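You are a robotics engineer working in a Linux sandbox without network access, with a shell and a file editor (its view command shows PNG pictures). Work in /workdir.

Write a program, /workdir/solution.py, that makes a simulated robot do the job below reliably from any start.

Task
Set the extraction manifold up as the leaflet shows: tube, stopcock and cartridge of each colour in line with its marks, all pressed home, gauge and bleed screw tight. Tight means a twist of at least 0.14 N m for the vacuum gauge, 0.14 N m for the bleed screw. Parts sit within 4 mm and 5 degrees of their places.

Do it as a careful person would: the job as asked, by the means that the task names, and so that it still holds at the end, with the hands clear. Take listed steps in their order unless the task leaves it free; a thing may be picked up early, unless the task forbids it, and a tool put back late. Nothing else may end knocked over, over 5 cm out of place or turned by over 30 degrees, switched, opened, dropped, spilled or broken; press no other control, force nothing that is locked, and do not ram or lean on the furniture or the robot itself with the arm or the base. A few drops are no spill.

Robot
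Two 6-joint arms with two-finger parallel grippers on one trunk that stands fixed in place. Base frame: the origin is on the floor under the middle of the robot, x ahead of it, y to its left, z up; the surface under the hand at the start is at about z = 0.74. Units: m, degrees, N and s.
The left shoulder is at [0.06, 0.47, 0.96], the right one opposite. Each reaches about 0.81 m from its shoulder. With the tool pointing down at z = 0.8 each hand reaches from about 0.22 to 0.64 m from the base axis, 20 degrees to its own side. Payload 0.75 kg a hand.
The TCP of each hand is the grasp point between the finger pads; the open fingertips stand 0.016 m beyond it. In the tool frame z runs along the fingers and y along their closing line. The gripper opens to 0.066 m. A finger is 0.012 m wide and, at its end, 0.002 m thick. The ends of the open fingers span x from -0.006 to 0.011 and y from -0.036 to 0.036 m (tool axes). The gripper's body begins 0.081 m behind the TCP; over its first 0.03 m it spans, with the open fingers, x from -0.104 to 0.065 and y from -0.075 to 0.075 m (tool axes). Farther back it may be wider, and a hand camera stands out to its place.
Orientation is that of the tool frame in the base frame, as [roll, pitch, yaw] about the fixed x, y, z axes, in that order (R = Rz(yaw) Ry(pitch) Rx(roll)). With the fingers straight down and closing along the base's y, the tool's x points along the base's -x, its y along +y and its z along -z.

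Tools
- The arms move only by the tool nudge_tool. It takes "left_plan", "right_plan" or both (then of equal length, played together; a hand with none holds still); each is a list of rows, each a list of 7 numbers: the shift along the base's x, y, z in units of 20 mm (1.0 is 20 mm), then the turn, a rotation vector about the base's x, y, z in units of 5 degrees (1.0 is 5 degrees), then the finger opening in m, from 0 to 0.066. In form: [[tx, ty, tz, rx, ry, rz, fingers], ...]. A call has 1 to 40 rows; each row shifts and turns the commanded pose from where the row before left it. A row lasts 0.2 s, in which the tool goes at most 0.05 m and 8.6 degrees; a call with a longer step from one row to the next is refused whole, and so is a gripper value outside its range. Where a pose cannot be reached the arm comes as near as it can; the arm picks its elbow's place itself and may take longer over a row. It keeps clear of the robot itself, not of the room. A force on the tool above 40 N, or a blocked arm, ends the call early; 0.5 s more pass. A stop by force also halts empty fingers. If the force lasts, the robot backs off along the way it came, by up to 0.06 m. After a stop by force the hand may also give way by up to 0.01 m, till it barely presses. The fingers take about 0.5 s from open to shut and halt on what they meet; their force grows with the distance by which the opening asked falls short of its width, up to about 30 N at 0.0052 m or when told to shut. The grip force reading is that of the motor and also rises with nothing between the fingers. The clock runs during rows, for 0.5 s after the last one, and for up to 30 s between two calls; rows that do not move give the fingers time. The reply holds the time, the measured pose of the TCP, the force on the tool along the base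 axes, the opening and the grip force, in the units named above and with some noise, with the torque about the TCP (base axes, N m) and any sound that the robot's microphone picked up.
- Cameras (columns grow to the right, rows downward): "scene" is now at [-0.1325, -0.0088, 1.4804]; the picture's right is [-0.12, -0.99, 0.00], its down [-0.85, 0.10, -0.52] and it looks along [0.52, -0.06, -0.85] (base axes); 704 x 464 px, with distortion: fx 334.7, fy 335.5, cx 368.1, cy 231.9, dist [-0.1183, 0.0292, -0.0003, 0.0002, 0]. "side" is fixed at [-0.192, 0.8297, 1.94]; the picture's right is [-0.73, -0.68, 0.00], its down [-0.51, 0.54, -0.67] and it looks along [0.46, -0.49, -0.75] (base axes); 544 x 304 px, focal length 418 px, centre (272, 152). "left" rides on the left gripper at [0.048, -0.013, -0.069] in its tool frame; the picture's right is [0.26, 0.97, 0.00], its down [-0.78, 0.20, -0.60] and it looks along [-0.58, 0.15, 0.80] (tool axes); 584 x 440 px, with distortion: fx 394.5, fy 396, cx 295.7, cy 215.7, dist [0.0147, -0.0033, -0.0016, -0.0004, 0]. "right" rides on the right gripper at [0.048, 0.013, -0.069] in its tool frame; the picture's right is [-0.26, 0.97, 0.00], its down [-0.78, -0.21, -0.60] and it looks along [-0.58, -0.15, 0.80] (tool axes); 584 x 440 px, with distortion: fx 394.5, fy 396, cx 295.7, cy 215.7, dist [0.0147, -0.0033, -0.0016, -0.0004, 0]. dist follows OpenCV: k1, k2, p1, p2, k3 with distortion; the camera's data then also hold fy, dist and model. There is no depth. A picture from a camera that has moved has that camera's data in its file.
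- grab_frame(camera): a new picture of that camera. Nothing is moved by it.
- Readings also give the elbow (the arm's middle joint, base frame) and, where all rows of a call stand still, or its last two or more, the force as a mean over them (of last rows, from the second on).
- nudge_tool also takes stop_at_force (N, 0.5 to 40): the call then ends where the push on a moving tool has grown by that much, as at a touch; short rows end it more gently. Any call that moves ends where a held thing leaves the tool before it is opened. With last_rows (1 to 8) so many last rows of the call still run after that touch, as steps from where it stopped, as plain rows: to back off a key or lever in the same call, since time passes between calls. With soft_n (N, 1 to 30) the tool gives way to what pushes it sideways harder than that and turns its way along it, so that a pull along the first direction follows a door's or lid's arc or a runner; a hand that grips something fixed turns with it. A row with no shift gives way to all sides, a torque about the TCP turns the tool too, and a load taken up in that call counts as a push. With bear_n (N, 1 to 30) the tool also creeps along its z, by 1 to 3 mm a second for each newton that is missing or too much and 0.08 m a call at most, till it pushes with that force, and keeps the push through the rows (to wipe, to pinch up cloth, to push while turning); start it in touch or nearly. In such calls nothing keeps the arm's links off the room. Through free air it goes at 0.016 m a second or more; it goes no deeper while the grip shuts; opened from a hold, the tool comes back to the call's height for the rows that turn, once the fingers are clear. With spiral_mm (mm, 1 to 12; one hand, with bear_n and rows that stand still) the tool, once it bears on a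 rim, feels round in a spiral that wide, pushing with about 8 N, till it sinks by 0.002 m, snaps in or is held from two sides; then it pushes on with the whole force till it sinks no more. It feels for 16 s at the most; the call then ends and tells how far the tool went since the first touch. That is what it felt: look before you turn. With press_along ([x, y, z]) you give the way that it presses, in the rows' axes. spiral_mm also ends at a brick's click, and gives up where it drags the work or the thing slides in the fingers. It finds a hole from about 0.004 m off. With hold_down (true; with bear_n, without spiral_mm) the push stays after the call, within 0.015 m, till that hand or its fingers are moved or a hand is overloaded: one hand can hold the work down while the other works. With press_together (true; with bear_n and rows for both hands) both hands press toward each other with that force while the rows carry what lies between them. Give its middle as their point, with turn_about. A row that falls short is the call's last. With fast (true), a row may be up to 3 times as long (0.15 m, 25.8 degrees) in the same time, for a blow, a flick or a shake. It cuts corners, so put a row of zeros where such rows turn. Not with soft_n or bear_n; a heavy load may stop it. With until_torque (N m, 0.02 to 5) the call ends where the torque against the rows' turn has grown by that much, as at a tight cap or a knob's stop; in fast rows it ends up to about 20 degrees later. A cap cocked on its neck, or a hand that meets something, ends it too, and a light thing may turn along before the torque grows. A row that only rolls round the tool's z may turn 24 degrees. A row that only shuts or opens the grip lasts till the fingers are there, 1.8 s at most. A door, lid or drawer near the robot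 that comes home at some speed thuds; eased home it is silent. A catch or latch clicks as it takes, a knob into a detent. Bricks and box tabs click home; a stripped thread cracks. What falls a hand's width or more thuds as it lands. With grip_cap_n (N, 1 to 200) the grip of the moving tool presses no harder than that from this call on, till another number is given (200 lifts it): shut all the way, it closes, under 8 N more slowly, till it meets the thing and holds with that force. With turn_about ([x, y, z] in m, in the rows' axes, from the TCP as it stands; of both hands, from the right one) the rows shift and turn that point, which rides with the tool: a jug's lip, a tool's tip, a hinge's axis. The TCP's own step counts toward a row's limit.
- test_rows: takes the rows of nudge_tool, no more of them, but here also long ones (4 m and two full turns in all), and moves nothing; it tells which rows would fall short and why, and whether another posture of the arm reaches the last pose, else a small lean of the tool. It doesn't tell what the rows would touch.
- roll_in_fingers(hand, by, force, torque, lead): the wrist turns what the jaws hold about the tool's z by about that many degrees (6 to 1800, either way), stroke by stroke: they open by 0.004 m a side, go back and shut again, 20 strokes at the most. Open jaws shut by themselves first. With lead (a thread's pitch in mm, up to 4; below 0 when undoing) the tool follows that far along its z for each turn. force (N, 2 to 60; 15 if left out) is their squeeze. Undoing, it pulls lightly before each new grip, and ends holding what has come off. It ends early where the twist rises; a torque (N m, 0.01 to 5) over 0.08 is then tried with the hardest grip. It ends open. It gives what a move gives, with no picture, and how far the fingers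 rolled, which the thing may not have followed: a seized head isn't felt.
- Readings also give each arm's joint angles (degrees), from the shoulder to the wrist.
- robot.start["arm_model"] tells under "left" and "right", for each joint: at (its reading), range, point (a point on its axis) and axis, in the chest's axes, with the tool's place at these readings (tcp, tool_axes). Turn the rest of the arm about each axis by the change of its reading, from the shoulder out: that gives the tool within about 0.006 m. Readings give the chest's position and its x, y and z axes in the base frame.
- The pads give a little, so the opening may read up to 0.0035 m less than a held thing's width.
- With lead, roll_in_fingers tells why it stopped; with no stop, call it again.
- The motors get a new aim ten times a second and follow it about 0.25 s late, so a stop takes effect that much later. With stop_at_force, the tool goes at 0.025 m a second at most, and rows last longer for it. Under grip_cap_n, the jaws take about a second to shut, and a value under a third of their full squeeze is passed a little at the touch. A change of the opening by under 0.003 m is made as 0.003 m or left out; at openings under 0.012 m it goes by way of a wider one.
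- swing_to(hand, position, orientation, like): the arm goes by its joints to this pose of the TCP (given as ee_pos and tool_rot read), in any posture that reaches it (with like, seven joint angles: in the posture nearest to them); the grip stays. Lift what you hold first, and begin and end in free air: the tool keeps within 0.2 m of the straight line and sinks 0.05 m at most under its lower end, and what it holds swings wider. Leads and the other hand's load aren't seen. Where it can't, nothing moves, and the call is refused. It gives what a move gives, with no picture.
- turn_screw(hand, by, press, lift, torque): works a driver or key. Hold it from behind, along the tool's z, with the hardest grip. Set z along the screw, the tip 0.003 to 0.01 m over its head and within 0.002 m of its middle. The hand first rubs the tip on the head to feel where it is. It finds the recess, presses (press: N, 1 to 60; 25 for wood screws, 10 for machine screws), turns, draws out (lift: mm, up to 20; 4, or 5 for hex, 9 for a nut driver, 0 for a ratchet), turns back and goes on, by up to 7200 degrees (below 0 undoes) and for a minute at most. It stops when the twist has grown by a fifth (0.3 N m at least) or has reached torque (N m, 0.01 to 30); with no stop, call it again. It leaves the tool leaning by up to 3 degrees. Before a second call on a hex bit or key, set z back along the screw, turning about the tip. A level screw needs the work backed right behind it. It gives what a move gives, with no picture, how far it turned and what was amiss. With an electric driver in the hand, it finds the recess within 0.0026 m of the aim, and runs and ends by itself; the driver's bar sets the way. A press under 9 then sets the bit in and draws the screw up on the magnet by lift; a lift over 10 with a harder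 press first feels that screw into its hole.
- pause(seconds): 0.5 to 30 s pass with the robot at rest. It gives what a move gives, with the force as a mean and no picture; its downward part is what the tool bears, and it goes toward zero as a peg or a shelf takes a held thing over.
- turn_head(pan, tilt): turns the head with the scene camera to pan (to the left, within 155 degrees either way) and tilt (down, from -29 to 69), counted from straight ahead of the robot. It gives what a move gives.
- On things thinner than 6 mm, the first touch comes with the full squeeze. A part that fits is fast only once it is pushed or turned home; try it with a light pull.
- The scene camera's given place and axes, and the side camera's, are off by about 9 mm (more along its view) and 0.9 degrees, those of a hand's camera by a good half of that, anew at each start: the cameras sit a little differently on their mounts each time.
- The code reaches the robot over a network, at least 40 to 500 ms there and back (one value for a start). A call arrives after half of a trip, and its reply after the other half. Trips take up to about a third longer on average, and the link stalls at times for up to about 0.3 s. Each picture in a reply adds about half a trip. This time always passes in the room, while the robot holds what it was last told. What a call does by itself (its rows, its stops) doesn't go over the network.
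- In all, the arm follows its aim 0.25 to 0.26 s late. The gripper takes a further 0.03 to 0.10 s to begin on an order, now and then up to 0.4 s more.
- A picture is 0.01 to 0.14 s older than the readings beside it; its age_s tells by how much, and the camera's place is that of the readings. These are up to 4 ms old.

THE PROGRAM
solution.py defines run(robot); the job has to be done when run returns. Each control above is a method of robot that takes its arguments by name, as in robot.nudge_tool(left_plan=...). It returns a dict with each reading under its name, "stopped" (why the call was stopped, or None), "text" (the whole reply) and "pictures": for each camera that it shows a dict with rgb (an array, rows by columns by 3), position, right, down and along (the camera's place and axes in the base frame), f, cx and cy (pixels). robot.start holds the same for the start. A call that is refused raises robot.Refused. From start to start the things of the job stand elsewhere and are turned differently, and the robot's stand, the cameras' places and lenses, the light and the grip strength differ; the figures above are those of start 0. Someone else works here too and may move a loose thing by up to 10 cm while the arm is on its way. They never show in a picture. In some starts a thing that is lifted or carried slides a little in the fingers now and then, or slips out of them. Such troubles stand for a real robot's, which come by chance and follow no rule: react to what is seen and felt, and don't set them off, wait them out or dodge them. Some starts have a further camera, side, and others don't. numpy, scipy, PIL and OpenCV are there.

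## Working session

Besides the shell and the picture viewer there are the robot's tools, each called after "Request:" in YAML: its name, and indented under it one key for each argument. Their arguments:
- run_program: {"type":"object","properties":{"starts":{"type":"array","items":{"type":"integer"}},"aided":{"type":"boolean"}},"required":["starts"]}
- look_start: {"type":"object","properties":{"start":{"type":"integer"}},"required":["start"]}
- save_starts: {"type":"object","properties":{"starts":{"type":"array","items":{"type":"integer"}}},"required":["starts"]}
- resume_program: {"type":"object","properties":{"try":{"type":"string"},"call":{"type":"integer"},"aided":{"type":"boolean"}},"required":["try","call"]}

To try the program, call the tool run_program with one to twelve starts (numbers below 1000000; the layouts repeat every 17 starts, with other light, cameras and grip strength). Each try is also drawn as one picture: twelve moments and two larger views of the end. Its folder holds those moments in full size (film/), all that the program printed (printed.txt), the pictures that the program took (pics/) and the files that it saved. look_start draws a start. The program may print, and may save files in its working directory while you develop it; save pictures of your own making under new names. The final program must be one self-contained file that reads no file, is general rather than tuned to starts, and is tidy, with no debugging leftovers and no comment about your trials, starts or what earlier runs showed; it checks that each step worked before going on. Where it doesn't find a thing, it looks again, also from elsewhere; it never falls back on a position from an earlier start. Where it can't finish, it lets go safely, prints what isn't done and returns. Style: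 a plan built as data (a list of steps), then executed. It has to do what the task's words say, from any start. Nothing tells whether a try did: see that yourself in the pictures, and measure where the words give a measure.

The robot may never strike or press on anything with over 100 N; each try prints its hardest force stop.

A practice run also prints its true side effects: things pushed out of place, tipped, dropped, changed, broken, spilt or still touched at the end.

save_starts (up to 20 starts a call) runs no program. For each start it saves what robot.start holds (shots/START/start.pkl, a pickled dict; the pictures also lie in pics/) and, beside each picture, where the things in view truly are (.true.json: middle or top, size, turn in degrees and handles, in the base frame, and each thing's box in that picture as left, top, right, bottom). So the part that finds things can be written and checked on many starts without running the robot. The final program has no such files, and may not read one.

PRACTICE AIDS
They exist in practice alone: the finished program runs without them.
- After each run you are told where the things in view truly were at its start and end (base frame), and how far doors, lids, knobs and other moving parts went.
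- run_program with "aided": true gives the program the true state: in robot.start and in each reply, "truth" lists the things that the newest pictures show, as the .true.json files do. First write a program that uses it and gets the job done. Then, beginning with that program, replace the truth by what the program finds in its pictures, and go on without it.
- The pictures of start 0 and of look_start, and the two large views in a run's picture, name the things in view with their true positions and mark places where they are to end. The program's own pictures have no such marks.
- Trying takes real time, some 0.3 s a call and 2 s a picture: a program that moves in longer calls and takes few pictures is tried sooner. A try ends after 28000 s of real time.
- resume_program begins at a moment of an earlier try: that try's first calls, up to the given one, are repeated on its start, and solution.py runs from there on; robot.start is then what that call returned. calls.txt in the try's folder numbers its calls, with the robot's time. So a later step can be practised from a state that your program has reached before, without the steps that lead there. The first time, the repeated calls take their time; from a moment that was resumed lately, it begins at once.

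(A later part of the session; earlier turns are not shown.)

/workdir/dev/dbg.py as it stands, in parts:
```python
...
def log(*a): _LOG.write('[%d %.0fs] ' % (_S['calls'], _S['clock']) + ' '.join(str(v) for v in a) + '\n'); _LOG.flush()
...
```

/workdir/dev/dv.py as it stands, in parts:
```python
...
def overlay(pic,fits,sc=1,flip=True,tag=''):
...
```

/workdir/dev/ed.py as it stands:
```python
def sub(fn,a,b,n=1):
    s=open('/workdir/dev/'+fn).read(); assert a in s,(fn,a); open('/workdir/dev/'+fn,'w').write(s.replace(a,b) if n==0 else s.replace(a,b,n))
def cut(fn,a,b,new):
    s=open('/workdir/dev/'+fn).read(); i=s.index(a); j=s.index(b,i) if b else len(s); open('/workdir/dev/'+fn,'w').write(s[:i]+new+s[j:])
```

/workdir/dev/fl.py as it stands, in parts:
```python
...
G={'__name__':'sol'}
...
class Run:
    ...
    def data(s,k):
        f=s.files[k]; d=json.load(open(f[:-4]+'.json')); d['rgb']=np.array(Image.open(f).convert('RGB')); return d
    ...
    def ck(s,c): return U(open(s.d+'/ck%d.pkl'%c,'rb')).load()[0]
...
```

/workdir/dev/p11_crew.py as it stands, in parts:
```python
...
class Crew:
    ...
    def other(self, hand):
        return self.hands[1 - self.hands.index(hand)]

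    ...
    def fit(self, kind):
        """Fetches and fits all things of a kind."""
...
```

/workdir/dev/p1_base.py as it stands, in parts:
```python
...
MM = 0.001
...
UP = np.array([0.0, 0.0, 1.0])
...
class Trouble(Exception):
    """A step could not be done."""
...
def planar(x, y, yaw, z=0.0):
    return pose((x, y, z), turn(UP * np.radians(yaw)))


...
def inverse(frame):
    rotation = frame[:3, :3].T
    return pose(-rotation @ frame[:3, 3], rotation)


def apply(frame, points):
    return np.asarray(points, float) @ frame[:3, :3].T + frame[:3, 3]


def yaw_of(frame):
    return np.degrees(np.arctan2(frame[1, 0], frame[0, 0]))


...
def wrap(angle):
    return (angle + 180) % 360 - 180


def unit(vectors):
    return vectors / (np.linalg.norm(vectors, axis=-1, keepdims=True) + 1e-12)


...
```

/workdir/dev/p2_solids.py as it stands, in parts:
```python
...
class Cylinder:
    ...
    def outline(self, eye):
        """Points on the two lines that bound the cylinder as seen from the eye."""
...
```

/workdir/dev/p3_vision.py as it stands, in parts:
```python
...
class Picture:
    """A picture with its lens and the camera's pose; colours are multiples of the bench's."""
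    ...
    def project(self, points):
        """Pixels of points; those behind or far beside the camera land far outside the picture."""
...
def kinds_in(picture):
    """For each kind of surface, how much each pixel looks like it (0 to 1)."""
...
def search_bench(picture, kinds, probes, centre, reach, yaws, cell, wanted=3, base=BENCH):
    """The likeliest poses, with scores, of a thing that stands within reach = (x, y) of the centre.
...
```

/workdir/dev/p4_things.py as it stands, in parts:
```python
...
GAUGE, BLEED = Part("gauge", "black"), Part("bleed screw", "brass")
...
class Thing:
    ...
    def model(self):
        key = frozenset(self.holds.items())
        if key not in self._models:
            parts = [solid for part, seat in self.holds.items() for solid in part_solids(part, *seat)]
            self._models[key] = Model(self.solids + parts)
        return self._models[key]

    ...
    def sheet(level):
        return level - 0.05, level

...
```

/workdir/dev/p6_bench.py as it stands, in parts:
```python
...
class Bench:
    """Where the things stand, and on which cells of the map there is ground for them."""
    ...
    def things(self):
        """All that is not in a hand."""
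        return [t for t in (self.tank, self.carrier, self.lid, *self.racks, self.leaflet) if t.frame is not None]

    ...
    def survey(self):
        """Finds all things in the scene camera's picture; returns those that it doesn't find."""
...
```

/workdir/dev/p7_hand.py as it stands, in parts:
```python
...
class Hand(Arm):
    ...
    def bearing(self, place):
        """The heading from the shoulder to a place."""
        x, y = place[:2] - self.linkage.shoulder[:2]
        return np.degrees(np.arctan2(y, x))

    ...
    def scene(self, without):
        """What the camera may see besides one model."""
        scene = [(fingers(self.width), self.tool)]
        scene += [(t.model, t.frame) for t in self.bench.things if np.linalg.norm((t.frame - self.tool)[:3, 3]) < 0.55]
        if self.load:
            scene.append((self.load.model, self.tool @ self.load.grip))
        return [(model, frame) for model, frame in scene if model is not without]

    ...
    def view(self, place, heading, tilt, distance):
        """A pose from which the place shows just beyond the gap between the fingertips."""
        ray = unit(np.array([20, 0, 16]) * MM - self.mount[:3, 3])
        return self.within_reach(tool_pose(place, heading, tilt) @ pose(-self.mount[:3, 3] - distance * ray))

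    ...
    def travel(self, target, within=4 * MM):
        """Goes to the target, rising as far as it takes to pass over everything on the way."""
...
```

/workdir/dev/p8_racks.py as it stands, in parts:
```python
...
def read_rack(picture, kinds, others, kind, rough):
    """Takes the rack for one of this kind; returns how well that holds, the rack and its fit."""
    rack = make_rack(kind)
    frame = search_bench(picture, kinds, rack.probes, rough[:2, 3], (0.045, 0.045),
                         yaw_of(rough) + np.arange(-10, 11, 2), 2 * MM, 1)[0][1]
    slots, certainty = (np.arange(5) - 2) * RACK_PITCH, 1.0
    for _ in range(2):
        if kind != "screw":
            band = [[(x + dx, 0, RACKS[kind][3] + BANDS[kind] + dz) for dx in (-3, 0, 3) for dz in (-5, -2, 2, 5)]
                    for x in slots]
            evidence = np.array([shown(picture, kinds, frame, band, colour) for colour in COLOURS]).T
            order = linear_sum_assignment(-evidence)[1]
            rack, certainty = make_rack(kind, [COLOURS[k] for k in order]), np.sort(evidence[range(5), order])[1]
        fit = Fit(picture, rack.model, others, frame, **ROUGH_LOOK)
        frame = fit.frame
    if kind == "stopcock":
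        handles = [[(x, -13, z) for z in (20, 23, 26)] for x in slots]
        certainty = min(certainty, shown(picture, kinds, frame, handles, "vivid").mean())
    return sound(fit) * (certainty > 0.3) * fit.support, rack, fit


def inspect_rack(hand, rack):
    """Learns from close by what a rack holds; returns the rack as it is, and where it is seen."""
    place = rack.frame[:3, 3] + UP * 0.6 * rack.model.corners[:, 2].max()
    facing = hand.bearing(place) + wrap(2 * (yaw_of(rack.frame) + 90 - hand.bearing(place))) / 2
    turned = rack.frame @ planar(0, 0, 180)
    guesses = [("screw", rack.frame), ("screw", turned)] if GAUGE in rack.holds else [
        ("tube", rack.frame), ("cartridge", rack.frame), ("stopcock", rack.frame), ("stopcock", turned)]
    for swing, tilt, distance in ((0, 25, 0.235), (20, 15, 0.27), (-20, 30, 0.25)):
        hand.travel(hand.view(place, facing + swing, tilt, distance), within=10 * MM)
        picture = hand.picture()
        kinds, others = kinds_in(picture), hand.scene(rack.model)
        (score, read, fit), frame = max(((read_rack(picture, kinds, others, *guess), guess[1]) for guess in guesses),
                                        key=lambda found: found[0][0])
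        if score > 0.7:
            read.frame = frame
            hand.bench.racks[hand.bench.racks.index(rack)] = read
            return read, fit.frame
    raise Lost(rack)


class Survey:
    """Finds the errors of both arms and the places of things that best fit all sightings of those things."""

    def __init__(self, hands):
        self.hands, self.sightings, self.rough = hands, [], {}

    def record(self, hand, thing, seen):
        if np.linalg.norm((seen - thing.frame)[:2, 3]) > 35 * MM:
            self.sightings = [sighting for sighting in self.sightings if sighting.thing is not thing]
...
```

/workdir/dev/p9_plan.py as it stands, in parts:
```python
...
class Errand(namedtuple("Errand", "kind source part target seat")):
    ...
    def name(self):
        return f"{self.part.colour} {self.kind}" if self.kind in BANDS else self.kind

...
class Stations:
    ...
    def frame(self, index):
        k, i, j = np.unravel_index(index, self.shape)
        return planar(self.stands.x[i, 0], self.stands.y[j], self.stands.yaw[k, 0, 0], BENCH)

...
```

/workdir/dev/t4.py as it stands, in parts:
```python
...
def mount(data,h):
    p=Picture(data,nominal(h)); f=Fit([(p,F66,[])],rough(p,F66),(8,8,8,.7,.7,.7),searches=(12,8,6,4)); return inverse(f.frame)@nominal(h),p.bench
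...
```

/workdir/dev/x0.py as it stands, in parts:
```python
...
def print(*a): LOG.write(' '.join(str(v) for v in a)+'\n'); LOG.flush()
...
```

```bash
cd /workdir/dev; cat p11_crew.py dbg.py drun.py mk.sh ed.py fl.py
```

```text
# ----------------------------------------------------------------------------------------------
# The job
# ----------------------------------------------------------------------------------------------

PHASES = (("carrier",), ("tube",), ("lid", "gauge", "bleed screw", "stopcock", "cartridge"))
# How the carrier and the lid are threaded into the tank, one corner first and then along its walls: how far
# that corner keeps from the end and from the side and how high it is over the rim (mm), then roll and pitch.
THREADING = ((8, 5, 12, 12, 3.5), (8, 5, -8, 12, 3.5), (-6, 5, -8, 12, 3.5), (-5, 5, -8, 12, 0),
             (-4, -2, -8, 12, 0), (-3, -1, -10, 0, 0), (0, 0, -18, 0, 0))
CARRIER_DROP = 20 * MM


def threading(ends, sides):
    """The poses of the carrier or lid on its way in, about the pose in which it meets the rim."""
    corner = np.array([132.5 * ends, 31.5 * sides, 0]) * MM
    return [pose(corner + np.array([-ends * x, -sides * y, z]) * MM,
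                 turn(np.radians([-sides * roll, ends * pitch, 0]))) @ pose(-corner) for x, y, z, roll, pitch in THREADING]


class Crew:
    """Both hands, of which one works while the other is parked."""

    def __init__(self, robot):
        self.robot, self.bench = robot, Bench(robot)
        self.hands = [Fitter(robot, side, self.bench) for side in ("left", "right")]
        self.aside = []

    def other(self, hand):
        return self.hands[1 - self.hands.index(hand)]

    def engage(self, hand):
        self.other(hand).park()
        return hand

    def nearest(self, thing):
        return min(self.hands, key=lambda hand: hand.distance(thing))

    def park(self):
        for hand in self.hands:
            hand.park()

    def find_things(self):
        bench = self.bench
        self.park()
        self.robot.turn_head(pan=0, tilt=45)
        bench.survey()
        survey = Survey(self.hands)
        sides = {thing: self.nearest(thing) for thing in (*bench.racks, bench.lid, bench.carrier)}
        for hand in map(self.engage, self.hands):
            own = [thing for thing, nearest in sides.items() if nearest is hand]
            for index, thing in enumerate(own):
                if thing in bench.racks:
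                    own[index], seen = inspect_rack(hand, thing)
                    survey.record(hand, own[index], seen)
                else:
                    survey.record(hand, thing, hand.seek(thing))
            survey.circle(hand, min([t for t in own if t in bench.racks] or [bench.tank], key=hand.distance))
            survey.record(hand, bench.tank, hand.seek(bench.tank))
        for t in bench.things: log(t.name, fmt(t.frame))  #D

    def bring_tank(self, kind):
        """Moves the tank to where the hands reach it for a kind of errand, and for as many as can be after it."""
        tank, first = self.bench.tank, [kind in phase for phase in PHASES].index(True)
        for _ in range(8):
            errands = errands_for(self.bench)
            phases = [[errand for kind in phase for errand in errands[kind]] for phase in PHASES[first:]]
            try:
                turned, move = Stations(self.bench, self.hands).next_move(phases)
            except Blocked:
                self.make_room()
                continue
            if turned:
                tank.frame = tank.frame @ planar(0, 0, 180)
            if not move:
                return
            hand, wall, frames = move
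            log('MOVE', hand.side, tuple(wall), fmt(frames[0]), fmt(frames[-1]))  #D
            self.engage(hand).shift_tank(tank, wall, frames)
        raise Trouble("the tank does not get to where the hands reach it")

    def make_room(self):
        """Sets the carrier or the lid aside, whichever lies nearer to the middle of the bench."""
        loose = [t for t in (self.bench.carrier, self.bench.lid) if t not in self.bench.tank.stack + self.aside]
        if not loose:
            raise Blocked("there is no way to bring the tank within reach")
        thing = min(loose, key=lambda t: abs(t.frame[1, 3]))
        log('ASIDE', thing.name)  #D
        choice = self.choose([Errand(thing.name, thing, None, thing, np.eye(4))])
        self.engage(choice.hand).fetch(choice)
        self.aside.append(thing)
        choice.hand.set_down()

    def choose(self, errands):
        """The next of the errands, which is the one for the farthest seat, and the best way to do it."""
        shoulder = self.nearest(errands[0].source).linkage.shoulder
        errand = max(errands, key=lambda e: np.linalg.norm((e.target.frame @ e.seat)[:3, 3] - shoulder))
        return min((hand.choose(errand) for hand in self.hands), key=lambda choice: choice.cost)

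    def fit(self, kind):
        """Fetches and fits all things of a kind."""
        while True:
            checkpoint(self)  #D
            holder = next((hand for hand in self.hands if hand.load), None)
            if not holder:
                errands = errands_for(self.bench)[kind]
                if not errands:
                    return
                choice = self.choose(errands)
                if not np.isfinite(choice.cost):
                    self.bring_tank(kind)
                    choice = self.choose(errands)
                log('=====', choice.errand.name, choice.hand.side, 'cost %.2f' % choice.cost, 'tilt %.0f' % (180 - lean_of(choice.grip)), 'head %.0f' % heading_of(choice.grip), 'turns %.0f %.0f' % (yaw_of(choice.start), yaw_of(choice.seat)))  #D
                if not np.isfinite(choice.cost):
                    raise Trouble(f"no hand reaches both the {choice.errand.name} and its seat")
                holder = self.engage(choice.hand)
                holder.fetch(choice)
            self.deliver(holder)

    def deliver(self, holder):
        errand = holder.choice.errand
        cost, seat = self.engage(holder).best_seat(errand, holder.choice.grip)
        if not np.isfinite(cost):
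            holder.put_back()
        elif errand.part:
            holder.insert(errand.target, seat)
        else:
            self.put_in_tank(holder, self.other(holder))

    def put_in_tank(self, holder, watcher):
        """One hand threads the carrier or the lid into the tank, which it hides from that hand's camera.
        The other hand watches."""
        errand = holder.choice.errand
        thing, tank = errand.source, errand.target

        def at(change):
            return tank.frame @ lift(errand.entry) @ errand.seat @ change @ inverse(holder.load.grip)

        def watch():
            holder.regard_load(holder.picture())
            while watcher.parked or not watcher.watch(holder, tank):
                view = next(views, None)
                if view is None:
                    raise Lost(tank)
                watcher.travel(view, within=10 * MM)

        way = min((threading(*corner) for corner in product((1, -1), repeat=2)), key=lambda way: holder.stretch(at(way[0])))
        views = watcher.viewpoints(tank, 0.09, (0.36, 0.4, 0.45), np.vstack([holder.limb(at(step)) for step in way]))
        watcher.opening = WIDEST
        holder.travel(holder.within_reach(at(lift(0.04))))
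        watch()
        holder.go(at(lift(0.015) @ way[0]), step=15 * MM, within=4 * MM)
        watch()
        holder.go(at(way[0]), step=8 * MM, within=2 * MM)
        holder.glide(*map(at, way[1:]), step=4 * MM, free=False)
        watch()
        drop = CARRIER_DROP if thing is self.bench.carrier else 0
        holder.lower(at(lift(drop - errand.entry)))
        if holder.load_over(tank.frame @ errand.seat) > drop + 8 * MM or lean_of(holder.tool @ holder.load.grip) > 4:
            raise Trouble(f"the {thing.name} does not go into the tank")
        if not drop:
            holder.push(holder.tool, 12)
            holder.ease()
        thing.frame, thing.stack = tank.frame @ errand.seat, tank.stack
        tank.stack.append(thing)
        holder.let_go(holder.width + 6 * MM)
        holder.look(thing, first=True)
        rel('tank', thing.name)  #D

    def screw_in(self, part):
        lid = self.bench.lid
        self.fit(part.kind)
        place = tool_pose(apply(lid.frame @ lid.seat(part), UP * 0.03), 0)
        self.engage(min(self.hands, key=lambda hand: hand.stretch(place))).tighten(lid, part)

    def recover(self, trouble):
        """Gets the hands clear after some trouble, and finds again what was lost."""
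        for hand in self.hands:
            if not hand.parked and hand.tool[2, 3] < BENCH + 0.25:
                hand.rise()
        if isinstance(trouble, Lost):
            thing = trouble.thing.stack[-1]
            self.park()
            self.bench.locate(thing)
            free = [hand for hand in self.hands if not hand.load or hand.choice.errand.part]
            self.engage(min(free, key=lambda hand: hand.distance(thing))).inspect(thing)


PLAN = [
    ("find the things", Crew.find_things),
    ("bring the tank within reach for the carrier", Crew.bring_tank, "carrier"),
    ("set the carrier into the tank", Crew.fit, "carrier"),
    ("bring the tank within reach for the tubes", Crew.bring_tank, "tube"),
    ("put the tubes into the carrier", Crew.fit, "tube"),
    ("bring the tank within reach for the lid and its parts", Crew.bring_tank, "lid"),
    ("put the lid on", Crew.fit, "lid"),
    ("screw the gauge in", Crew.screw_in, GAUGE),
    ("screw the bleed screw in", Crew.screw_in, BLEED),
    ("press the stopcocks home", Crew.fit, "stopcock"),
    ("press the cartridges home", Crew.fit, "cartridge"),
    ("take the hands away", Crew.park),
]
import pickle as _pk, time as _time, os as _os, sys as _sys
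np.set_printoptions(precision=3, suppress=True, linewidth=200)
_LOG = open('log.txt', 'w'); _REC = []; _S = {'n': 0, 'calls': 0, 'clock': 0.0, 'grabs': 0}
def log(*a): _LOG.write('[%d %.0fs] ' % (_S['calls'], _S['clock']) + ' '.join(str(v) for v in a) + '\n'); _LOG.flush()
def rec(tag, r): _REC.append((tag, r))
def save(): _pk.dump(_REC, open('log.pkl', 'wb'))
def fmt(f): return '(%.1f %.1f %.1f|%.1f %.1f %.1f)' % (*f[:3, 3] * 1e3, *np.degrees(turn_vector(f[:3, :3])))
def _who():
    f, o = _sys._getframe(2), []
    while f and len(o) < 4:
        if f.f_code.co_name[0] not in '<_' and f.f_code.co_name not in ('send', 'glide', 'reach', 'run'): o.append(f.f_code.co_name)
        f = f.f_back
    return '<'.join(o)
_fit0 = Fit.__init__
def _fit(self, picture, model, others, guess, *a, **k):
    _fit0(self, picture, model, others, guess, *a, **k)
    if not hasattr(picture, 'n'): _S['n'] += 1; picture.n = _S['n']; picture.drawn = []
    m = self.matches; who = _who()
    log('   fit p%d %s s%.2f w%.2f d%.2f n%d ch' % (picture.n, who, self.support, self.weakest, self.doubt * 1e3, m.count), (self.change[:3] * 1e3).round(1), np.degrees(self.change[3:]).round(1))
    if 'read_rack' not in who: _REC.append(dict(n=picture.n, k=_S['grabs'] - 1, call=_S['calls'], who=who, frame=picture.frame.copy(), bench=picture.bench, model=model, others=others, guess=guess, a=a, kw=k, result=self.frame, truth=_S.get('last', {}).get('truth')))
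    if 'read_rack' in who and self.support < 0.75: return
    e, q = self._nearest(m.predict(self.frame), 1.0)
    picture.drawn.append((picture.project(apply(self.frame, m.points)), e, q))
    im = np.clip(picture.colours * picture.bench * (170 / picture.bench.mean()), 0, 255).astype('uint8')
    for px, e, q in picture.drawn:
        for p, ee, qq in zip(px, e, q):
            cv2.circle(im, tuple(int(v) for v in np.clip(p, -99, 999) * 16), 12, (0, 255, 0) if abs(ee) < 1.5 and qq > 0.12 else (255, 0, 0) if qq > 0.12 else (0, 200, 255), -1, cv2.LINE_AA, 4)
    im = np.ascontiguousarray(im[::-1, ::-1, ::-1]); cv2.putText(im, 'p%d c%d %s' % (picture.n, _S['calls'], who), (4, 14), 0, 0.42, (0, 255, 255), 1, cv2.LINE_AA)
    cv2.imwrite('p%03d.jpg' % picture.n, im, [1, 88])
Fit.__init__ = _fit
class Spy:
    def __init__(self, robot): self._r = robot
    def __getattr__(self, name):
        f = getattr(self._r, name)
        if name in ('start', 'Refused'): return f
        def call(*a, **k):
            r = f(*a, **k); _S['calls'] += 1; _S['clock'] = r.get('clock', _S['clock']); _S['last'] = r
            _S['grabs'] += name == 'grab_frame'
            if name != 'grab_frame':
                h = 'left' if 'left_plan' in k or k.get('hand') == 'left' else 'right'; rows = k.get(h + '_plan', [])
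                o = {x: v for x, v in k.items() if not x.endswith('plan')}
                extra = [l[:150] for l in dict.fromkeys(r['text'].split('\n')) if not l.startswith(('left_', 'right_', 'clock', 'chest', 'head', 'left joints', 'right joints', 'stops so far'))]
                log('   ', name[:5], h[0], len(rows), _who(), o or '', 'F', np.array(r[h + '_contact_force']), 'w%.1f' % (r[h + '_grip_width'] * 1e3), 'z%.1f' % (r[h + '_ee_pos'][2] * 1e3), *extra)
            return r
        return call
_glide0 = Arm.glide
def _glide(self, *t, **k):
    r = _glide0(self, *t, **k); e = self.tool[:3, 3] - t[-1][:3, 3]
    log('      miss', (e * 1e3).round(1), np.degrees(turn_vector(self.tool[:3, :3] @ t[-1][:3, :3].T)).round(1), *(('sag', np.degrees(self.sag).round(2), 'play', np.degrees(self.play).round(2)) if _S.get('kf') else ()))
    return r
Arm.glide = _glide
def truth(*names):
    for t in _S['last'].get('truth', []):
        if any(n in t['name'] for n in names): log('   TRUE', t['name'], *[t.get(k) for k in ('centre', 'yaw', 'tilt', 'foot_top_z')])

def rel(a, b):
    b = b.replace(' tube', ' collection')
    T = [[t for t in _S['last'].get('truth', []) if n in t['name']] for n in (a, b)]
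    if T[0] and T[1]:
        p, q = T[0][0], T[1][0]; f = planar(*p['centre'][:2], p['yaw'], BENCH)
        log('   TRUE', b, 'in', a, (apply(inverse(f), q['centre']) * 1e3).round(1), 'yaw', wrap(q['yaw'] - p['yaw']), 'tilts', p.get('tilt'), q.get('tilt'), 'foot', q['foot_top_z'], 'base', p['centre'], p['yaw'])
    else: log('   TRUE unseen', a, b)

class _P(_pk.Pickler):
    def persistent_id(self, o):
        if isinstance(o, Spy): return 'robot'
        if isinstance(o, type) and globals().get(o.__name__) is o: return o.__name__
def checkpoint(crew):
    _P(open('ck%d.pkl' % _S['calls'], 'wb')).dump((crew, dict(_S, last={})))
    log('CK', _S['calls'], 'step', _S['step'])
def run(robot):
    robot = Spy(robot); first = 0
    if RESUME:
        class U(_pk.Unpickler):
            def persistent_load(self, p): return robot if p == 'robot' else globals()[p]
        crew, s = U(open(RESUME, 'rb')).load(); _S.update(s, grabs=0); first = s['step']
        for t in crew.bench.things: t._models = {}
        for h in crew.hands: h.__dict__.setdefault('drags', [4.0])
        if hasattr(crew.bench, 'bare'): crew.bench.ground = cv2.erode(crew.bench.bare, np.ones((5, 5))); crew.aside = []
    else: crew = Crew(robot)
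    for i, (words, step, *args) in list(enumerate(PLAN))[first:LAST]:
        _S['step'] = i; log('######', i, words); checkpoint(crew)
        trouble = None
        for attempt in range(8):
            try:
                if trouble: crew.recover(trouble)
                step(crew, *args); break
            except Trouble as t:
                trouble = t; log('TROUBLE', type(t).__name__, t, '@', _tb()); truth('tank')
                if isinstance(t, Dropped) and not any(h.load for h in crew.hands): print('dropped in', words); _dump(); return
                if isinstance(t, Dropped):
                    h = next(h for h in crew.hands if h.load); n = h.choice.errand.name.replace(' tube', ' collection'); log('AT', fmt(h.tool), repr(h.reply['text'][:300]))
                    checkpoint(crew); h.grab(); truth(n); robot.pause(seconds=2); robot.grab_frame(camera='scene'); truth(n); print('dropped in', words); _dump(); return
            except Exception:
                log('CRASH', repr(_sys.exc_info()[1]), _tb()); print('crashed in', words); _dump(); return
        else: print('failed in', words, trouble); _dump(); return
    _dump(); log('DONE')
def _tb():
    import traceback; return '<'.join('%s:%d' % (f.name, f.lineno) for f in traceback.extract_tb(_sys.exc_info()[2])[:0:-1])
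def _dump(): _P(open('fits.pkl', 'wb')).dump(_REC)
#!/bin/bash
# mk.sh parts... -> solution.py
cd /workdir/dev; python - "$@" <<'P'
import sys
open('/workdir/solution.py','w').write('\n\n\n'.join(open(p).read().strip('\n') for p in sys.argv[1:])+'\n')
P
python -m py_compile /workdir/solution.py
def sub(fn,a,b,n=1):
    s=open('/workdir/dev/'+fn).read(); assert a in s,(fn,a); open('/workdir/dev/'+fn,'w').write(s.replace(a,b) if n==0 else s.replace(a,b,n))
def cut(fn,a,b,new):
    s=open('/workdir/dev/'+fn).read(); i=s.index(a); j=s.index(b,i) if b else len(s); open('/workdir/dev/'+fn,'w').write(s[:i]+new+s[j:])
# loader for fits.pkl: L=Run('030_start0'); L.fits ; L.picture(rec)
from dv import *
import re
G={'__name__':'sol'}
load('p1_base.py','p2_solids.py','p3_vision.py','p4_things.py','p5_arm.py','p6_bench.py','p7_hand.py','p8_racks.py','p9_plan.py','p10_fitter.py','p11_crew.py',g=G)
G.update(log=lambda *a:None, fmt=lambda f:'', rel=lambda *a:None, truth=lambda *a:None, checkpoint=lambda c:None)
globals().update({k:v for k,v in G.items() if not k.startswith('__')})
class U(pickle.Unpickler):
    def persistent_load(self,p): return None if p=='robot' else G[p]
class Run:
    def __init__(s,n):
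        s.d=rundir(n); s.fits=U(open(s.d+'/fits.pkl','rb')).load()
        s.files=sorted([f for f in glob.glob(s.d+'/pics/*.png') if '/000_' not in f],key=lambda f:int(re.search(r'(\d+)_[^/]*$',f).group(1)))
    def by(s,n): return [r for r in s.fits if r['n']==n]
    def data(s,k):
        f=s.files[k]; d=json.load(open(f[:-4]+'.json')); d['rgb']=np.array(Image.open(f).convert('RGB')); return d
    def raw(s,n): return s.data(s.by(n)[0]['k'])['rgb'][::-1,::-1]
    def picture(s,r): return Picture(s.data(r['k']),r['frame'],r['bench'])
    def ck(s,c): return U(open(s.d+'/ck%d.pkl'%c,'rb')).load()[0]
def draw(pic,model,frame,box,sc=4,gamma=0.7):
    """raw crop (unflipped box x0,y0,x1,y1 in flipped coordinates) with all model edge points"""
    im=np.clip(pic.colours*pic.bench*(170/pic.bench.mean()),0,255); im=(255*(im/255)**gamma).astype('uint8')[::-1,::-1]
    x0,y0,x1,y1=box; im=np.ascontiguousarray(cv2.resize(im[y0:y1,x0:x1],None,fx=sc,fy=sc,interpolation=cv2.INTER_CUBIC))
    if model is not None:
        px=pic.size-1-pic.project(apply(frame,model.edges(apply(inverse(frame),pic.eye))[0]))
        for p in px: cv2.circle(im,tuple(int(v) for v in ((p-(x0,y0)+0.5)*sc-0.5)*16),22,(0,255,255),-1,cv2.LINE_AA,4)
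    return im
def around(pic,model,frame,m=14):
    px=pic.size-1-pic.project(apply(frame,model.corners)); lo=np.maximum(px.min(0)-m,0).astype(int); hi=np.minimum(px.max(0)+m,pic.size).astype(int)
    return (*lo,*hi)
```

```bash
cd /workdir/dev; cat dv.py | head -40; cat x.sh xrun.py s.sh l.sh; ls /workdir/runs | tail -15; ./l.sh 036_start46 '######' 70 'miss|nudge' | cut -c1-170 | grep -v read_rack | head -60
```

```text
import pickle,glob,json,sys,time,numpy as np,cv2
from PIL import Image
np.set_printoptions(precision=3,suppress=True,linewidth=180)
def load(*parts,g=None):
    for p in parts: exec(compile(open('/workdir/dev/'+p).read(),p,'exec'),g)
def rundir(n): return sorted(glob.glob('/workdir/runs/%s*'%n))[-1]
def pics(n):
    out={}
    for t,r in pickle.load(open(rundir(n)+'/log.pkl','rb')):
        for c,p in r.get('pictures',{}).items(): out[t]=(c,p,r)
    return out
def overlay(pic,fits,sc=1,flip=True,tag=''):
    im=np.clip(pic.colours*pic.bench*(170/pic.bench.mean()),0,255).astype('uint8'); im=cv2.resize(im,None,fx=sc,fy=sc,interpolation=cv2.INTER_CUBIC)
    for ft in fits:
        m,f=ft.matches,ft.frame
        px=pic.project(m.points@f[:3,:3].T+f[:3,3]); e,qq=ft._nearest(m.predict(f),1.0)
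        for p,ee,q in zip(px,e,qq):
            c=(0,255,0) if abs(ee)<1.5 and q>0.12 else ((255,0,0) if q>0.12 else (0,200,255))
            cv2.circle(im,tuple(int(v) for v in ((p+0.5)*sc-0.5)*16),int(12*sc**.5),c,-1,cv2.LINE_AA,4)
    if flip: im=np.ascontiguousarray(im[::-1,::-1])
    cv2.putText(im,tag,(4,16),0,0.5,(255,255,0),1,cv2.LINE_AA)
    return im
def sheet(ims,cols,fn='/tmp/a.png'):
    h=max(i.shape[0] for i in ims);w=max(i.shape[1] for i in ims); M=np.zeros((h*((len(ims)+cols-1)//cols),w*cols,3),'uint8')
    for i,im in enumerate(ims): M[(i//cols)*h:(i//cols)*h+im.shape[0],(i%cols)*w:(i%cols)*w+im.shape[1]]=im
    Image.fromarray(M).save(fn)
#!/bin/bash
# x.sh exp.py run call -> experiment solution.py
cd /workdir/dev; echo "RESUME = '$(ls -d /workdir/runs/$2*/ | tail -1)ck$3.pkl'" > /tmp/cfg.py
./mk.sh $(ls p[0-9]_*.py p1[0-9]_*.py | sort -V) dbg.py /tmp/cfg.py $1 xrun.py
class _P(_pk.Pickler):
    def persistent_id(self, o):
        if isinstance(o, Spy): return "robot"
        if isinstance(o, type) and globals().get(o.__name__) is o: return o.__name__
def checkpoint(crew): pass
def run(robot):
    robot = Spy(robot)
    class U(_pk.Unpickler):
        def persistent_load(self, p): return robot if p == 'robot' else globals()[p]
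    crew, s = U(open(RESUME, 'rb')).load(); _S.update(s, grabs=0)
    try: experiment(crew)
    except Exception:
        import traceback; log('CRASH', traceback.format_exc()[-700:])
    _P(open('fits.pkl', 'wb')).dump(_REC)
#!/bin/bash
# s.sh run-prefix : short summary of every start of a run
for d in /workdir/runs/$1*/; do echo "== $(basename $d)"; grep -E "${2:-TROUBLE|CRASH|DONE|SNAP|NIP|stopped|thud|crack|MOVE}" $d/log.txt | grep -v 'torque grew' | sed -E 's/ +/ /g; s/\[ /[/g; s/ [0-9]+s\]/]/; s/\|-?0.0 -?0.0//g; s/ 740.0//g' | cut -c1-${W:-200}; done
#!/bin/bash
# l.sh run [from-regex] [n lines] [filter-out]
f=$(ls -d /workdir/runs/$1*/ | tail -1)log.txt
sed -n "/${2:-.}/,\$p" $f | grep -vE "${4:-miss|read_rack}" | head -${3:-60} | sed -E 's/ +/ /g; s/\[ /[/g; s/ [0-9]+s\]/]/' | cut -c1-${W:-210}
035_start20
035_start24
035_start25
036_start34
036_start35
036_start37
036_start39
036_start40
036_start41
036_start42
036_start43
036_start45
036_start46
036_start47
036_start49
[0] ###### 0 find the things
[0] CK 0 step 0
[3] turn_ r 0 find_things {'pan': 0, 'tilt': 45} F [0.8 0.6 4.4] w66.0 z1030.0
[8] CAL left [0.04 -0.12 -0.09 -0.4 0.45 0.23] [0.3 0. 2. ] res [0. -0. -0.2 0.3 0. 0. ] rms 0.14
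[14] CAL left [-0.06 -0.09 -0.13 -0.21 1.05 -0.54] [3. -0.2 2.2] res [0. -0.2 0.1 1.5 -0.7 0.1] rms 0.60
[16] fit p8 find<seek<find_things s0.32 w0.20 d1.69 n388 ch [-3.1 -1.7 0.1] [-0. -0. 2.]
[16] fit p8 find<seek<find_things s0.95 w0.93 d0.77 n306 ch [-3.6 -2.4 -1.1] [-0.2 0.1 -0.3]
[16] fit p8 find<seek<find_things s0.58 w0.15 d1.94 n351 ch [-3.9 -3.1 -0.7] [-0.2 -0. -0.5]
[16] fit p8 find<seek<find_things s0.43 w0.13 d2.16 n342 ch [-4.5 -3.3 -0.8] [-0.2 0. -0.4]
[16] CAL left [-0.17 -0. -0.18 0. 0.99 -0.77] [5. -0.4 2.4] res [-0. -0.1 -0.3 -0.3 0.2 0.1] rms 0.53
[18] fit p9 find<circle<find_things s0.93 w0.84 d2.35 n115 ch [5.6 2.5 6.5] [-0.5 -0.7 -0.6]
[18] CAL left [-0.12 0.39 0. 0.56 -0.02 -0.88] [3.9 -0.1 3.2] res [0.6 0.5 1.7 -0.3 -0.2 -0. ] rms 0.96
[20] fit p10 find<circle<find_things s0.93 w0.78 d2.79 n126 ch [1. 0.1 -1.1] [0.1 -0.5 -0.1]
[20] CAL left [-0.15 0.32 0.05 0.64 0.05 -0.99] [4. -0.2 3.2] res [0.6 0.1 -0.8 0.2 -1.3 -0.2] rms 0.95
[22] fit p11 find<circle<find_things s0.62 w0.20 d2.09 n164 ch [-1.9 -0.7 -0.1] [0.2 0.6 -0. ]
[22] fit p11 find<circle<find_things s0.57 w0.34 d1.36 n165 ch [-4.2 5.2 0.6] [0. 0.3 -3.1]
[22] fit p11 find<circle<find_things s0.21 w0.09 d2.24 n188 ch [0.3 -3.7 0.2] [0. 0. 0.1]
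[22] fit p11 find<circle<find_things s0.23 w0.14 d2.76 n155 ch [-1.1 -5.9 -0.5] [-0. -0. 1.6]
[24] fit p12 find<circle<find_things s0.94 w0.81 d4.52 n115 ch [-0.3 -1.7 -0.8] [-0.4 0.6 0. ]
[24] fit p12 find<circle<find_things s0.60 w0.17 d2.65 n112 ch [3. 4.9 -0.5] [0. 0. -3.]
[24] fit p12 find<circle<find_things s0.93 w0.91 d2.07 n119 ch [0.3 4.3 0.3] [-0.2 0.1 6. ]
[24] fit p12 find<circle<find_things s0.29 w0.13 d2.47 n161 ch [4.3 -2.5 -0.2] [0. 0. 2.3]
[24] CAL left [-0.15 0.29 0.08 0.67 0.03 -0.99] [4. -0.2 3.1] res [0.5 -1.3 0.3 -0.6 0.4 -0.1] rms 0.92
[26] fit p13 find<seek<find_things s0.90 w0.50 d0.72 n301 ch [8.1 -21.3 -1.7] [0.3 -0.1 1.5]
[26] CAL left [0.06 0.27 0.09 0.66 0.01 -0.92] [5.7 -0.5 3.2] res [0. -0.1 -1.3 1. -0.4 0.1] rms 0.91
```

```bash
cd /workdir/dev; cat > t65.py <<'E'
from fl import *
import sys
R=Run('036_start46')
print(R.files[:12])
d=R.data(0); pic=Picture(d)
b=Bench(None); b.picture=lambda:pic
print([t.name for t in b.survey()])
for t in b.things: print(t.name,(t.frame[:2,3]*1e3).round(),round(yaw_of(t.frame)))
ims=[cv2.resize(d['rgb'],None,fx=1.6,fy=1.6)]
for t in b.things[:-1]:
    px=pic.project(apply(t.frame,t.outline()))*1.6; cv2.polylines(ims[0],[px.astype(int)],True,(255,0,255),1); cv2.putText(ims[0],t.name,tuple(px[0].astype(int)),0,0.4,(255,0,0),1)
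sheet(ims,1)
E
python t65.py; grep -E 'rack|TROUB|CRASH' /workdir/runs/036_start46/log.txt | grep -v 'fit p' | grep -v nudge | head -20
```

```text
['/workdir/runs/036_start46/pics/006_scene.png', '/workdir/runs/036_start46/pics/009_left.png', '/workdir/runs/036_start46/pics/011_left.png', '/workdir/runs/036_start46/pics/014_left.png', '/workdir/runs/036_start46/pics/016_left.png', '/workdir/runs/036_start46/pics/019_left.png', '/workdir/runs/036_start46/pics/022_left.png', '/workdir/runs/036_start46/pics/025_left.png', '/workdir/runs/036_start46/pics/027_left.png', '/workdir/runs/036_start46/pics/030_left.png', '/workdir/runs/036_start46/pics/032_left.png', '/workdir/runs/036_start46/pics/036_left.png']
[]
tank [535.  30.] -111
carrier [356. 318.] -92
lid [ 344. -161.] -104
tube rack [480. 310.] -89
cartridge rack [547. 294.] -92
stopcock rack [ 475. -234.] -91
screw rack [ 576. -287.] -112
leaflet [794.  54.] -84
[43 122s] cartridge rack (522.5 294.7 740.0|0.0 0.0 -89.8)
[43 122s] cartridge rack (523.6 294.7 740.0|0.0 0.0 -89.7)
[43 122s] stopcock rack (465.7 -231.5 740.0|0.0 0.0 -89.0)
[43 122s] screw rack (566.6 -284.2 740.0|-0.0 -0.0 -109.9)
[129 320s] TROUBLE Lost the tank was not found @ watch:2120<put_in_tank:2132<deliver:2104<fit:2094
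[527 1277s] TROUBLE Lost the cartridge rack was not found @ look:1156<approach:1655<fetch:1694<fit:2093
[530 1285s] LOCATE cartridge rack 0.5009541 (477.5 309.7 740.0|0.0 0.0 -89.8)
[538 1301s] TROUBLE Lost the cartridge rack was not found @ look:1156<line_up:1663<approach:1657<fetch:1694<fit:2093
[541 1311s] LOCATE cartridge rack 0.50613683 (477.9 309.2 740.0|0.0 0.0 -89.8)
[549 1327s] TROUBLE Lost the cartridge rack was not found @ look:1156<line_up:1663<approach:1657<fetch:1694<fit:2093
[552 1338s] LOCATE cartridge rack 0.50671405 (478.0 309.7 740.0|0.0 0.0 -89.7)
[560 1355s] TROUBLE Lost the cartridge rack was not found @ look:1156<line_up:1663<approach:1657<fetch:1694<fit:2093
[563 1365s] LOCATE cartridge rack 0.50534004 (478.0 309.5 740.0|0.0 0.0 -89.8)
[571 1381s] TROUBLE Lost the cartridge rack was not found @ look:1156<line_up:1663<approach:1657<fetch:1694<fit:2093
[574 1391s] LOCATE cartridge rack 0.506991 (478.4 309.1 740.0|0.0 0.0 -89.8)
[624 1469s] TROUBLE Trouble the purple cartridge does not snap home @ press_top:1847<insert:1765<deliver:2102<fit:2094
[651 1520s] TROUBLE Trouble the left hand does not get into line with the lid @ line_up:1666<approach:1656<insert:1745<deliver:2102<fit:2094
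[663 1541s] TROUBLE Trouble the left hand does not get into line with the lid @ line_up:1666<approach:1656<insert:1745<deliver:2102<fit:2094
```

View /tmp/a.png

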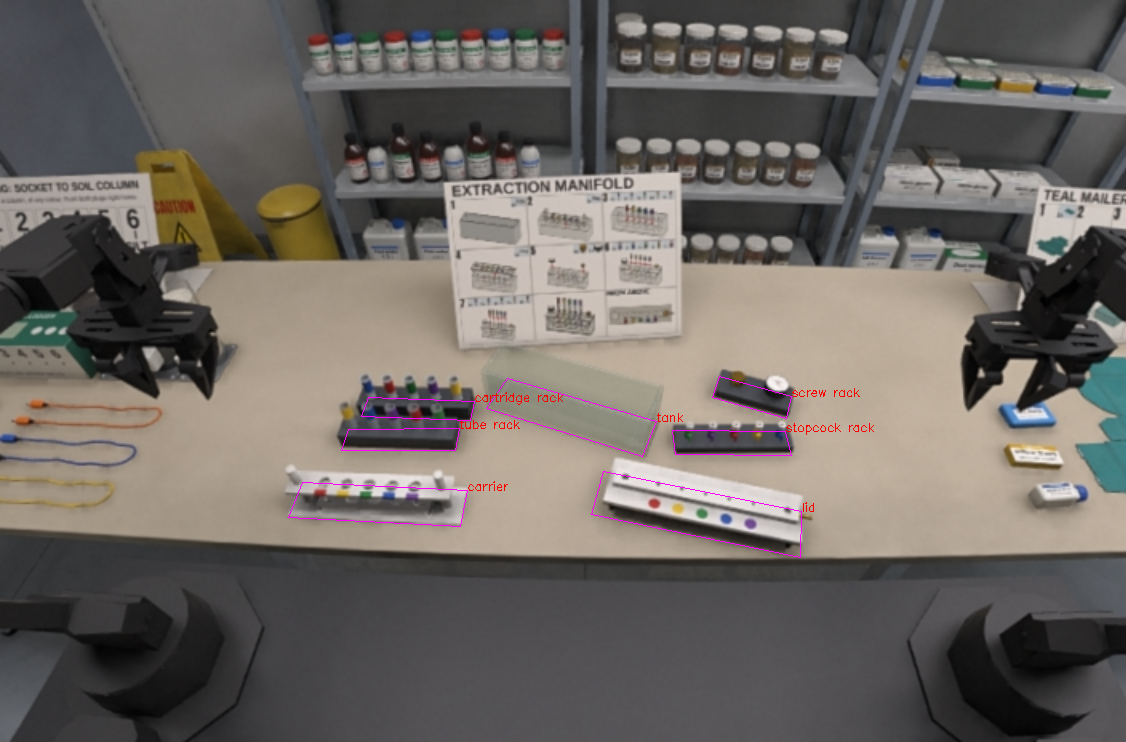

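```bash
cd /workdir/dev; mkdir -p bak9; cp p*.py dbg.py drun.py bak9/; cat > /tmp/e.py <<'E'
from ed import *
sub('p8_racks.py','''    frame = search_bench(picture, kinds, rack.probes, rough[:2, 3], (0.045, 0.045),
                         yaw_of(rough) + np.arange(-10, 11, 2), 2 * MM, 1)[0][1]
''','''    frame = search_bench(picture, kinds, rack.probes, rough[:2, 3], (0.024, 0.024),
                         yaw_of(rough) + np.arange(-10, 11, 2), 2 * MM, 1)[0][1]
''')
cut('p8_racks.py','def inspect_rack','class Survey','''def inspect_rack(hand, rack):
    """Learns from close by what a rack holds; returns the rack as it is, and where it is seen.
    Racks look much alike, so it is searched for together with its neighbours."""
    bench, place = hand.bench, rack.frame[:3, 3] + UP * 0.6 * rack.model.corners[:, 2].max()
    facing = hand.bearing(place) + wrap(2 * (yaw_of(rack.frame) + 90 - hand.bearing(place))) / 2
    guesses = [("screw", 0), ("screw", 180)] if GAUGE in rack.holds else [
        ("tube", 0), ("cartridge", 0), ("stopcock", 0), ("stopcock", 180)]
    probes = [(*apply(inverse(rack.frame) @ other.frame, (x * MM, y * MM, 0))[:2] / MM, *rest) for other in bench.racks
              if np.linalg.norm((other.frame - rack.frame)[:2, 3]) < 0.15 for x, y, *rest in other.probes]
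    for swing, tilt, distance in ((0, 25, 0.235), (20, 15, 0.27), (-20, 30, 0.25)):
        hand.travel(hand.view(place, facing + swing, tilt, distance), within=10 * MM)
        picture = hand.picture()
        kinds = kinds_in(picture)
        rough = search_bench(picture, kinds, probes, place[:2], (0.05, 0.05),
                             yaw_of(rack.frame) + np.arange(-8, 9, 2), 3 * MM, 1)[0][1]
        others = hand.scene(rack.model)
        (score, read, fit), angle = max(((read_rack(picture, kinds, others, kind, rough @ planar(0, 0, angle)), angle)
                                         for kind, angle in guesses), key=lambda found: found[0][0])
        if score > 0.7:
            read.frame = rack.frame @ planar(0, 0, angle)
            bench.racks[bench.racks.index(rack)] = read
            return read, fit.frame
    raise Trouble(f"the {rack.name} cannot be made out")


''')
E
PYTHONPATH=. python /tmp/e.py; cat > t66.py <<'E'
from fl import *
import sys,os
# replay inspect_rack offline on the first pictures of runs
for d in sorted(glob.glob('/workdir/runs/036_*')):
    R=Run(os.path.basename(d)); crew=R.ck(0); b=crew.bench
    pic=Picture(R.data(0)); b.picture=lambda:pic; b.survey()
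    L=[l for l in open(d+'/log.txt') if 'inspect_rack' in l and 'read_rack' in l]
    ns=sorted({int(re.search(r'fit p(\d+)',l).group(1)) for l in L}) if L else []
    out=[]
    for k in range(1,24):
        if k>=len(R.files): break
        dd=R.data(k); side='left' if 'left' in R.files[k] else 'right'
        if 'scene' in R.files[k]: continue
        h=crew.hands[side=='right']; p=Picture(dd,None,h.bench_colour)
        c=p.eye+p.frame[:3,2]*0.24
        # which rack does it look at
        ray=p.frame[:3,:3]@h.mount[:3,:3].T@unit(np.array([20,0,16])*MM-h.mount[:3,3]); c=p.eye+ray*0.235
        r=min(b.racks,key=lambda r:np.linalg.norm(r.frame[:3,3]+UP*0.03-c))
        if np.linalg.norm(r.frame[:2,3]-c[:2])>0.02 or getattr(r,'done',0): continue
        h.tool=p.frame@inverse(h.mount); h.travel=lambda *a,**k:None; h.picture=lambda p=p:p
        try:
            read,seen=inspect_rack(h,r); read.done=1; out.append('%s(%d %d)'%(read.name[:4],*((seen-read.frame)[:2,3]*1e3)))
        except Trouble as t: out.append('FAIL '+r.name)
    print(os.path.basename(d),*out,flush=True)
E
time python t66.py
```

```text
Traceback (most recent call last):
  File "/workdir/dev/t66.py", line 22, in <module>
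    read,seen=inspect_rack(h,r); read.done=1; out.append('%s(%d %d)'%(read.name[:4],*((seen-read.frame)[:2,3]*1e3)))
              ~~~~~~~~~~~~^^^^^
  File "p8_racks.py", line 53, in inspect_rack
    (score, read, fit), angle = max(((read_rack(picture, kinds, others, kind, rough @ planar(0, 0, angle)), angle)
                                ~~~^^^^^^^^^^^^^^^^^^^^^^^^^^^^^^^^^^^^^^^^^^^^^^^^^^^^^^^^^^^^^^^^^^^^^^^^^^^^^^^
  File "p8_racks.py", line 53, in <genexpr>
    (score, read, fit), angle = max(((read_rack(picture, kinds, others, kind, rough @ planar(0, 0, angle)), angle)
                                      ~~~~~~~~~^^^^^^^^^^^^^^^^^^^^^^^^^^^^^^^^^^^^^^^^^^^^^^^^^^^^^^^^^^^
  File "p8_racks.py", line 29, in read_rack
    fit = Fit(picture, rack.model, others, frame, **ROUGH_LOOK)
  File "p3_vision.py", line 161, in __init__
    self.matches = Matches(picture, model, self.frame, others, search)
                   ~~~~~~~^^^^^^^^^^^^^^^^^^^^^^^^^^^^^^^^^^^^^^^^^^^^
  File "p3_vision.py", line 88, in __init__
    index, sides = self._showing(index, placed, pixels, unit(along), glass, [(model, frame)] + others)
                   ~~~~~~~~~~~~~^^^^^^^^^^^^^^^^^^^^^^^^^^^^^^^^^^^^^^^^^^^^^^^^^^^^^^^^^^^^^^^^^^^^^^
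  File "p3_vision.py", line 102, in _showing
    index = index[trace(scene, picture.eye, away / reach[:, None], reach)[1] > 0.4]
                  ~~~~~^^^^^^^^^^^^^^^^^^^^^^^^^^^^^^^^^^^^^^^^^^^^^^^^^^
  File "p2_solids.py", line 148, in trace
    distance, top = model.hits(apply(inverse(frame), eye), rays @ frame[:3, :3])
                    ~~~~~~~~~~^^^^^^^^^^^^^^^^^^^^^^^^^^^^^^^^^^^^^^^^^^^^^^^^^^
  File "p2_solids.py", line 132, in hits
    round_hits = np.where((enter < leave) & (enter > 0), enter, np.inf) - [s.through for s in self.rounds]
                                                                           ^^^^^^^^^
AttributeError: 'Cylinder' object has no attribute 'through'

real	0m1.184s
user	0m1.303s
sys	0m0.052s
```

```bash
cd /workdir/dev; echo "Cylinder.through=0" >> fl.py; sed -i 's/^np.set_printoptions.*/&\nCylinder.through = 0/' dbg.py; time python t66.py
```

```text
036_start34 tube(36 -6) cart(38 -5) stop(13 3) scre(19 -2)
036_start35 tube(19 -8) cart(14 -3) stop(21 -7) scre(24 -4)
036_start37 FAIL tube rack cart(10 -29) FAIL tube rack stop(-10 -31)
036_start39 tube(-2 9) cart(-12 10) stop(0 21) scre(0 20)
036_start40 tube(28 24) cart(27 21) stop(8 -5) scre(7 -7)
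036_start41 tube(0 -14) cart(-1 -12) stop(8 12) scre(9 10)
036_start42 tube(-12 0) cart(-19 0) stop(-18 9) scre(-16 2)
036_start43 tube(9 -19) cart(9 -20) stop(-6 -11) scre(-11 -18)
036_start45 tube(-8 -6) cart(-9 -11) stop(-21 -7)
036_start46 FAIL tube rack FAIL cartridge rack FAIL cartridge rack stop(-12 0) scre(-12 0)
036_start47 tube(14 20) cart(12 18) stop(0 22) scre(0 12)
036_start49 tube(35 -9) cart(40 3) stop(26 6) scre(28 8)
real	0m57.222s
user	1m39.435s
sys	0m0.407s
```

```bash
cd /workdir/dev; cat > t67.py <<'E'
from fl import *
ims=[]
for name,ks in (('036_start46',(1,2,3)),('036_start37',(1,2,3))):
    R=Run(name); crew=R.ck(0); b=crew.bench
    pic=Picture(R.data(0)); b.picture=lambda:pic; b.survey()
    print([(r.name,(r.frame[:2,3]*1e3).round()) for r in b.racks])
    for k in ks:
        dd=R.data(k); side='left' if 'left' in R.files[k] else 'right'
        h=crew.hands[side=='right']; p=Picture(dd,None,h.bench_colour)
        ray=p.frame[:3,:3]@h.mount[:3,:3].T@unit(np.array([20,0,16])*MM-h.mount[:3,3]); c=p.eye+ray*0.235
        r=min(b.racks,key=lambda r:np.linalg.norm(r.frame[:3,3]+UP*0.03-c))
        h.tool=p.frame@inverse(h.mount); h.travel=lambda *a,**k:None; h.picture=lambda p=p:p
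        res=[]; rr=G['read_rack']
        def spy(*a): o=rr(*a); res.append((a[3],a[4],o)); return o
        G['read_rack']=spy; racks=list(b.racks)
        try: inspect_rack(h,r)
        except Trouble: pass
        G['read_rack']=rr; b.racks=racks
        print(name,k,r.name,'rough',((res[0][1]-r.frame)[:2,3]*1e3).round(),[(x[0][:4],round(x[2][0],2),round(x[2][2].support,2),round(x[2][2].doubt*1e3,1)) for x in res[:4]])
        ims.append(overlay(p,[max(res[:4],key=lambda x:x[2][2].support)[2][2]],tag=name+r.name))
sheet(ims,3)
E
python t67.py
```

```text
[('tube rack', array([480., 310.])), ('cartridge rack', array([547., 294.])), ('stopcock rack', array([ 475., -234.])), ('screw rack', array([ 576., -287.]))]
036_start46 1 tube rack rough [-42.  -6.] [('tube', np.float64(0.65), np.float64(0.65), np.float64(1.7)), ('cart', np.float64(0.0), np.float64(0.48), np.float64(2.9)), ('stop', np.float64(0.0), np.float64(0.24), np.float64(1.8)), ('stop', np.float64(0.0), np.float64(0.2), np.float64(2.2))]
036_start46 2 tube rack rough [-42.  -6.] [('tube', np.float64(0.0), np.float64(0.95), np.float64(2.4)), ('cart', np.float64(0.0), np.float64(0.81), np.float64(3.3)), ('stop', np.float64(0.0), np.float64(0.34), np.float64(4.6)), ('stop', np.float64(0.0), np.float64(0.36), np.float64(4.2))]
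036_start46 3 cartridge rack rough [ 21. -18.] [('tube', np.float64(0.0), np.float64(0.61), np.float64(2.3)), ('cart', np.float64(0.0), np.float64(0.16), np.float64(3.5)), ('stop', np.float64(0.0), np.float64(0.4), np.float64(5.5)), ('stop', np.float64(0.0), np.float64(0.39), np.float64(5.6))]
[('tube rack', array([406., 272.])), ('cartridge rack', array([536., 314.])), ('stopcock rack', array([ 486., -196.])), ('screw rack', array([ 600., -126.]))]
036_start37 1 tube rack rough [-24.   6.] [('tube', np.float64(0.66), np.float64(0.66), np.float64(0.9)), ('cart', np.float64(0.0), np.float64(0.46), np.float64(2.1)), ('stop', np.float64(0.0), np.float64(0.27), np.float64(1.2)), ('stop', np.float64(0.0), np.float64(0.29), np.float64(1.0))]
036_start37 2 cartridge rack rough [  3. -30.] [('tube', np.float64(0.0), np.float64(0.64), np.float64(0.6)), ('cart', np.float64(0.93), np.float64(0.93), np.float64(0.6)), ('stop', np.float64(0.0), np.float64(0.34), np.float64(1.1)), ('stop', np.float64(0.0), np.float64(0.35), np.float64(1.1))]
036_start37 3 tube rack rough [-36. -18.] [('tube', np.float64(0.0), np.float64(0.83), np.float64(3.5)), ('cart', np.float64(0.0), np.float64(0.47), np.float64(5.3)), ('stop', np.float64(0.0), np.float64(0.37), np.float64(5.0)), ('stop', np.float64(0.0), np.float64(0.38), np.float64(5.3))]
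```

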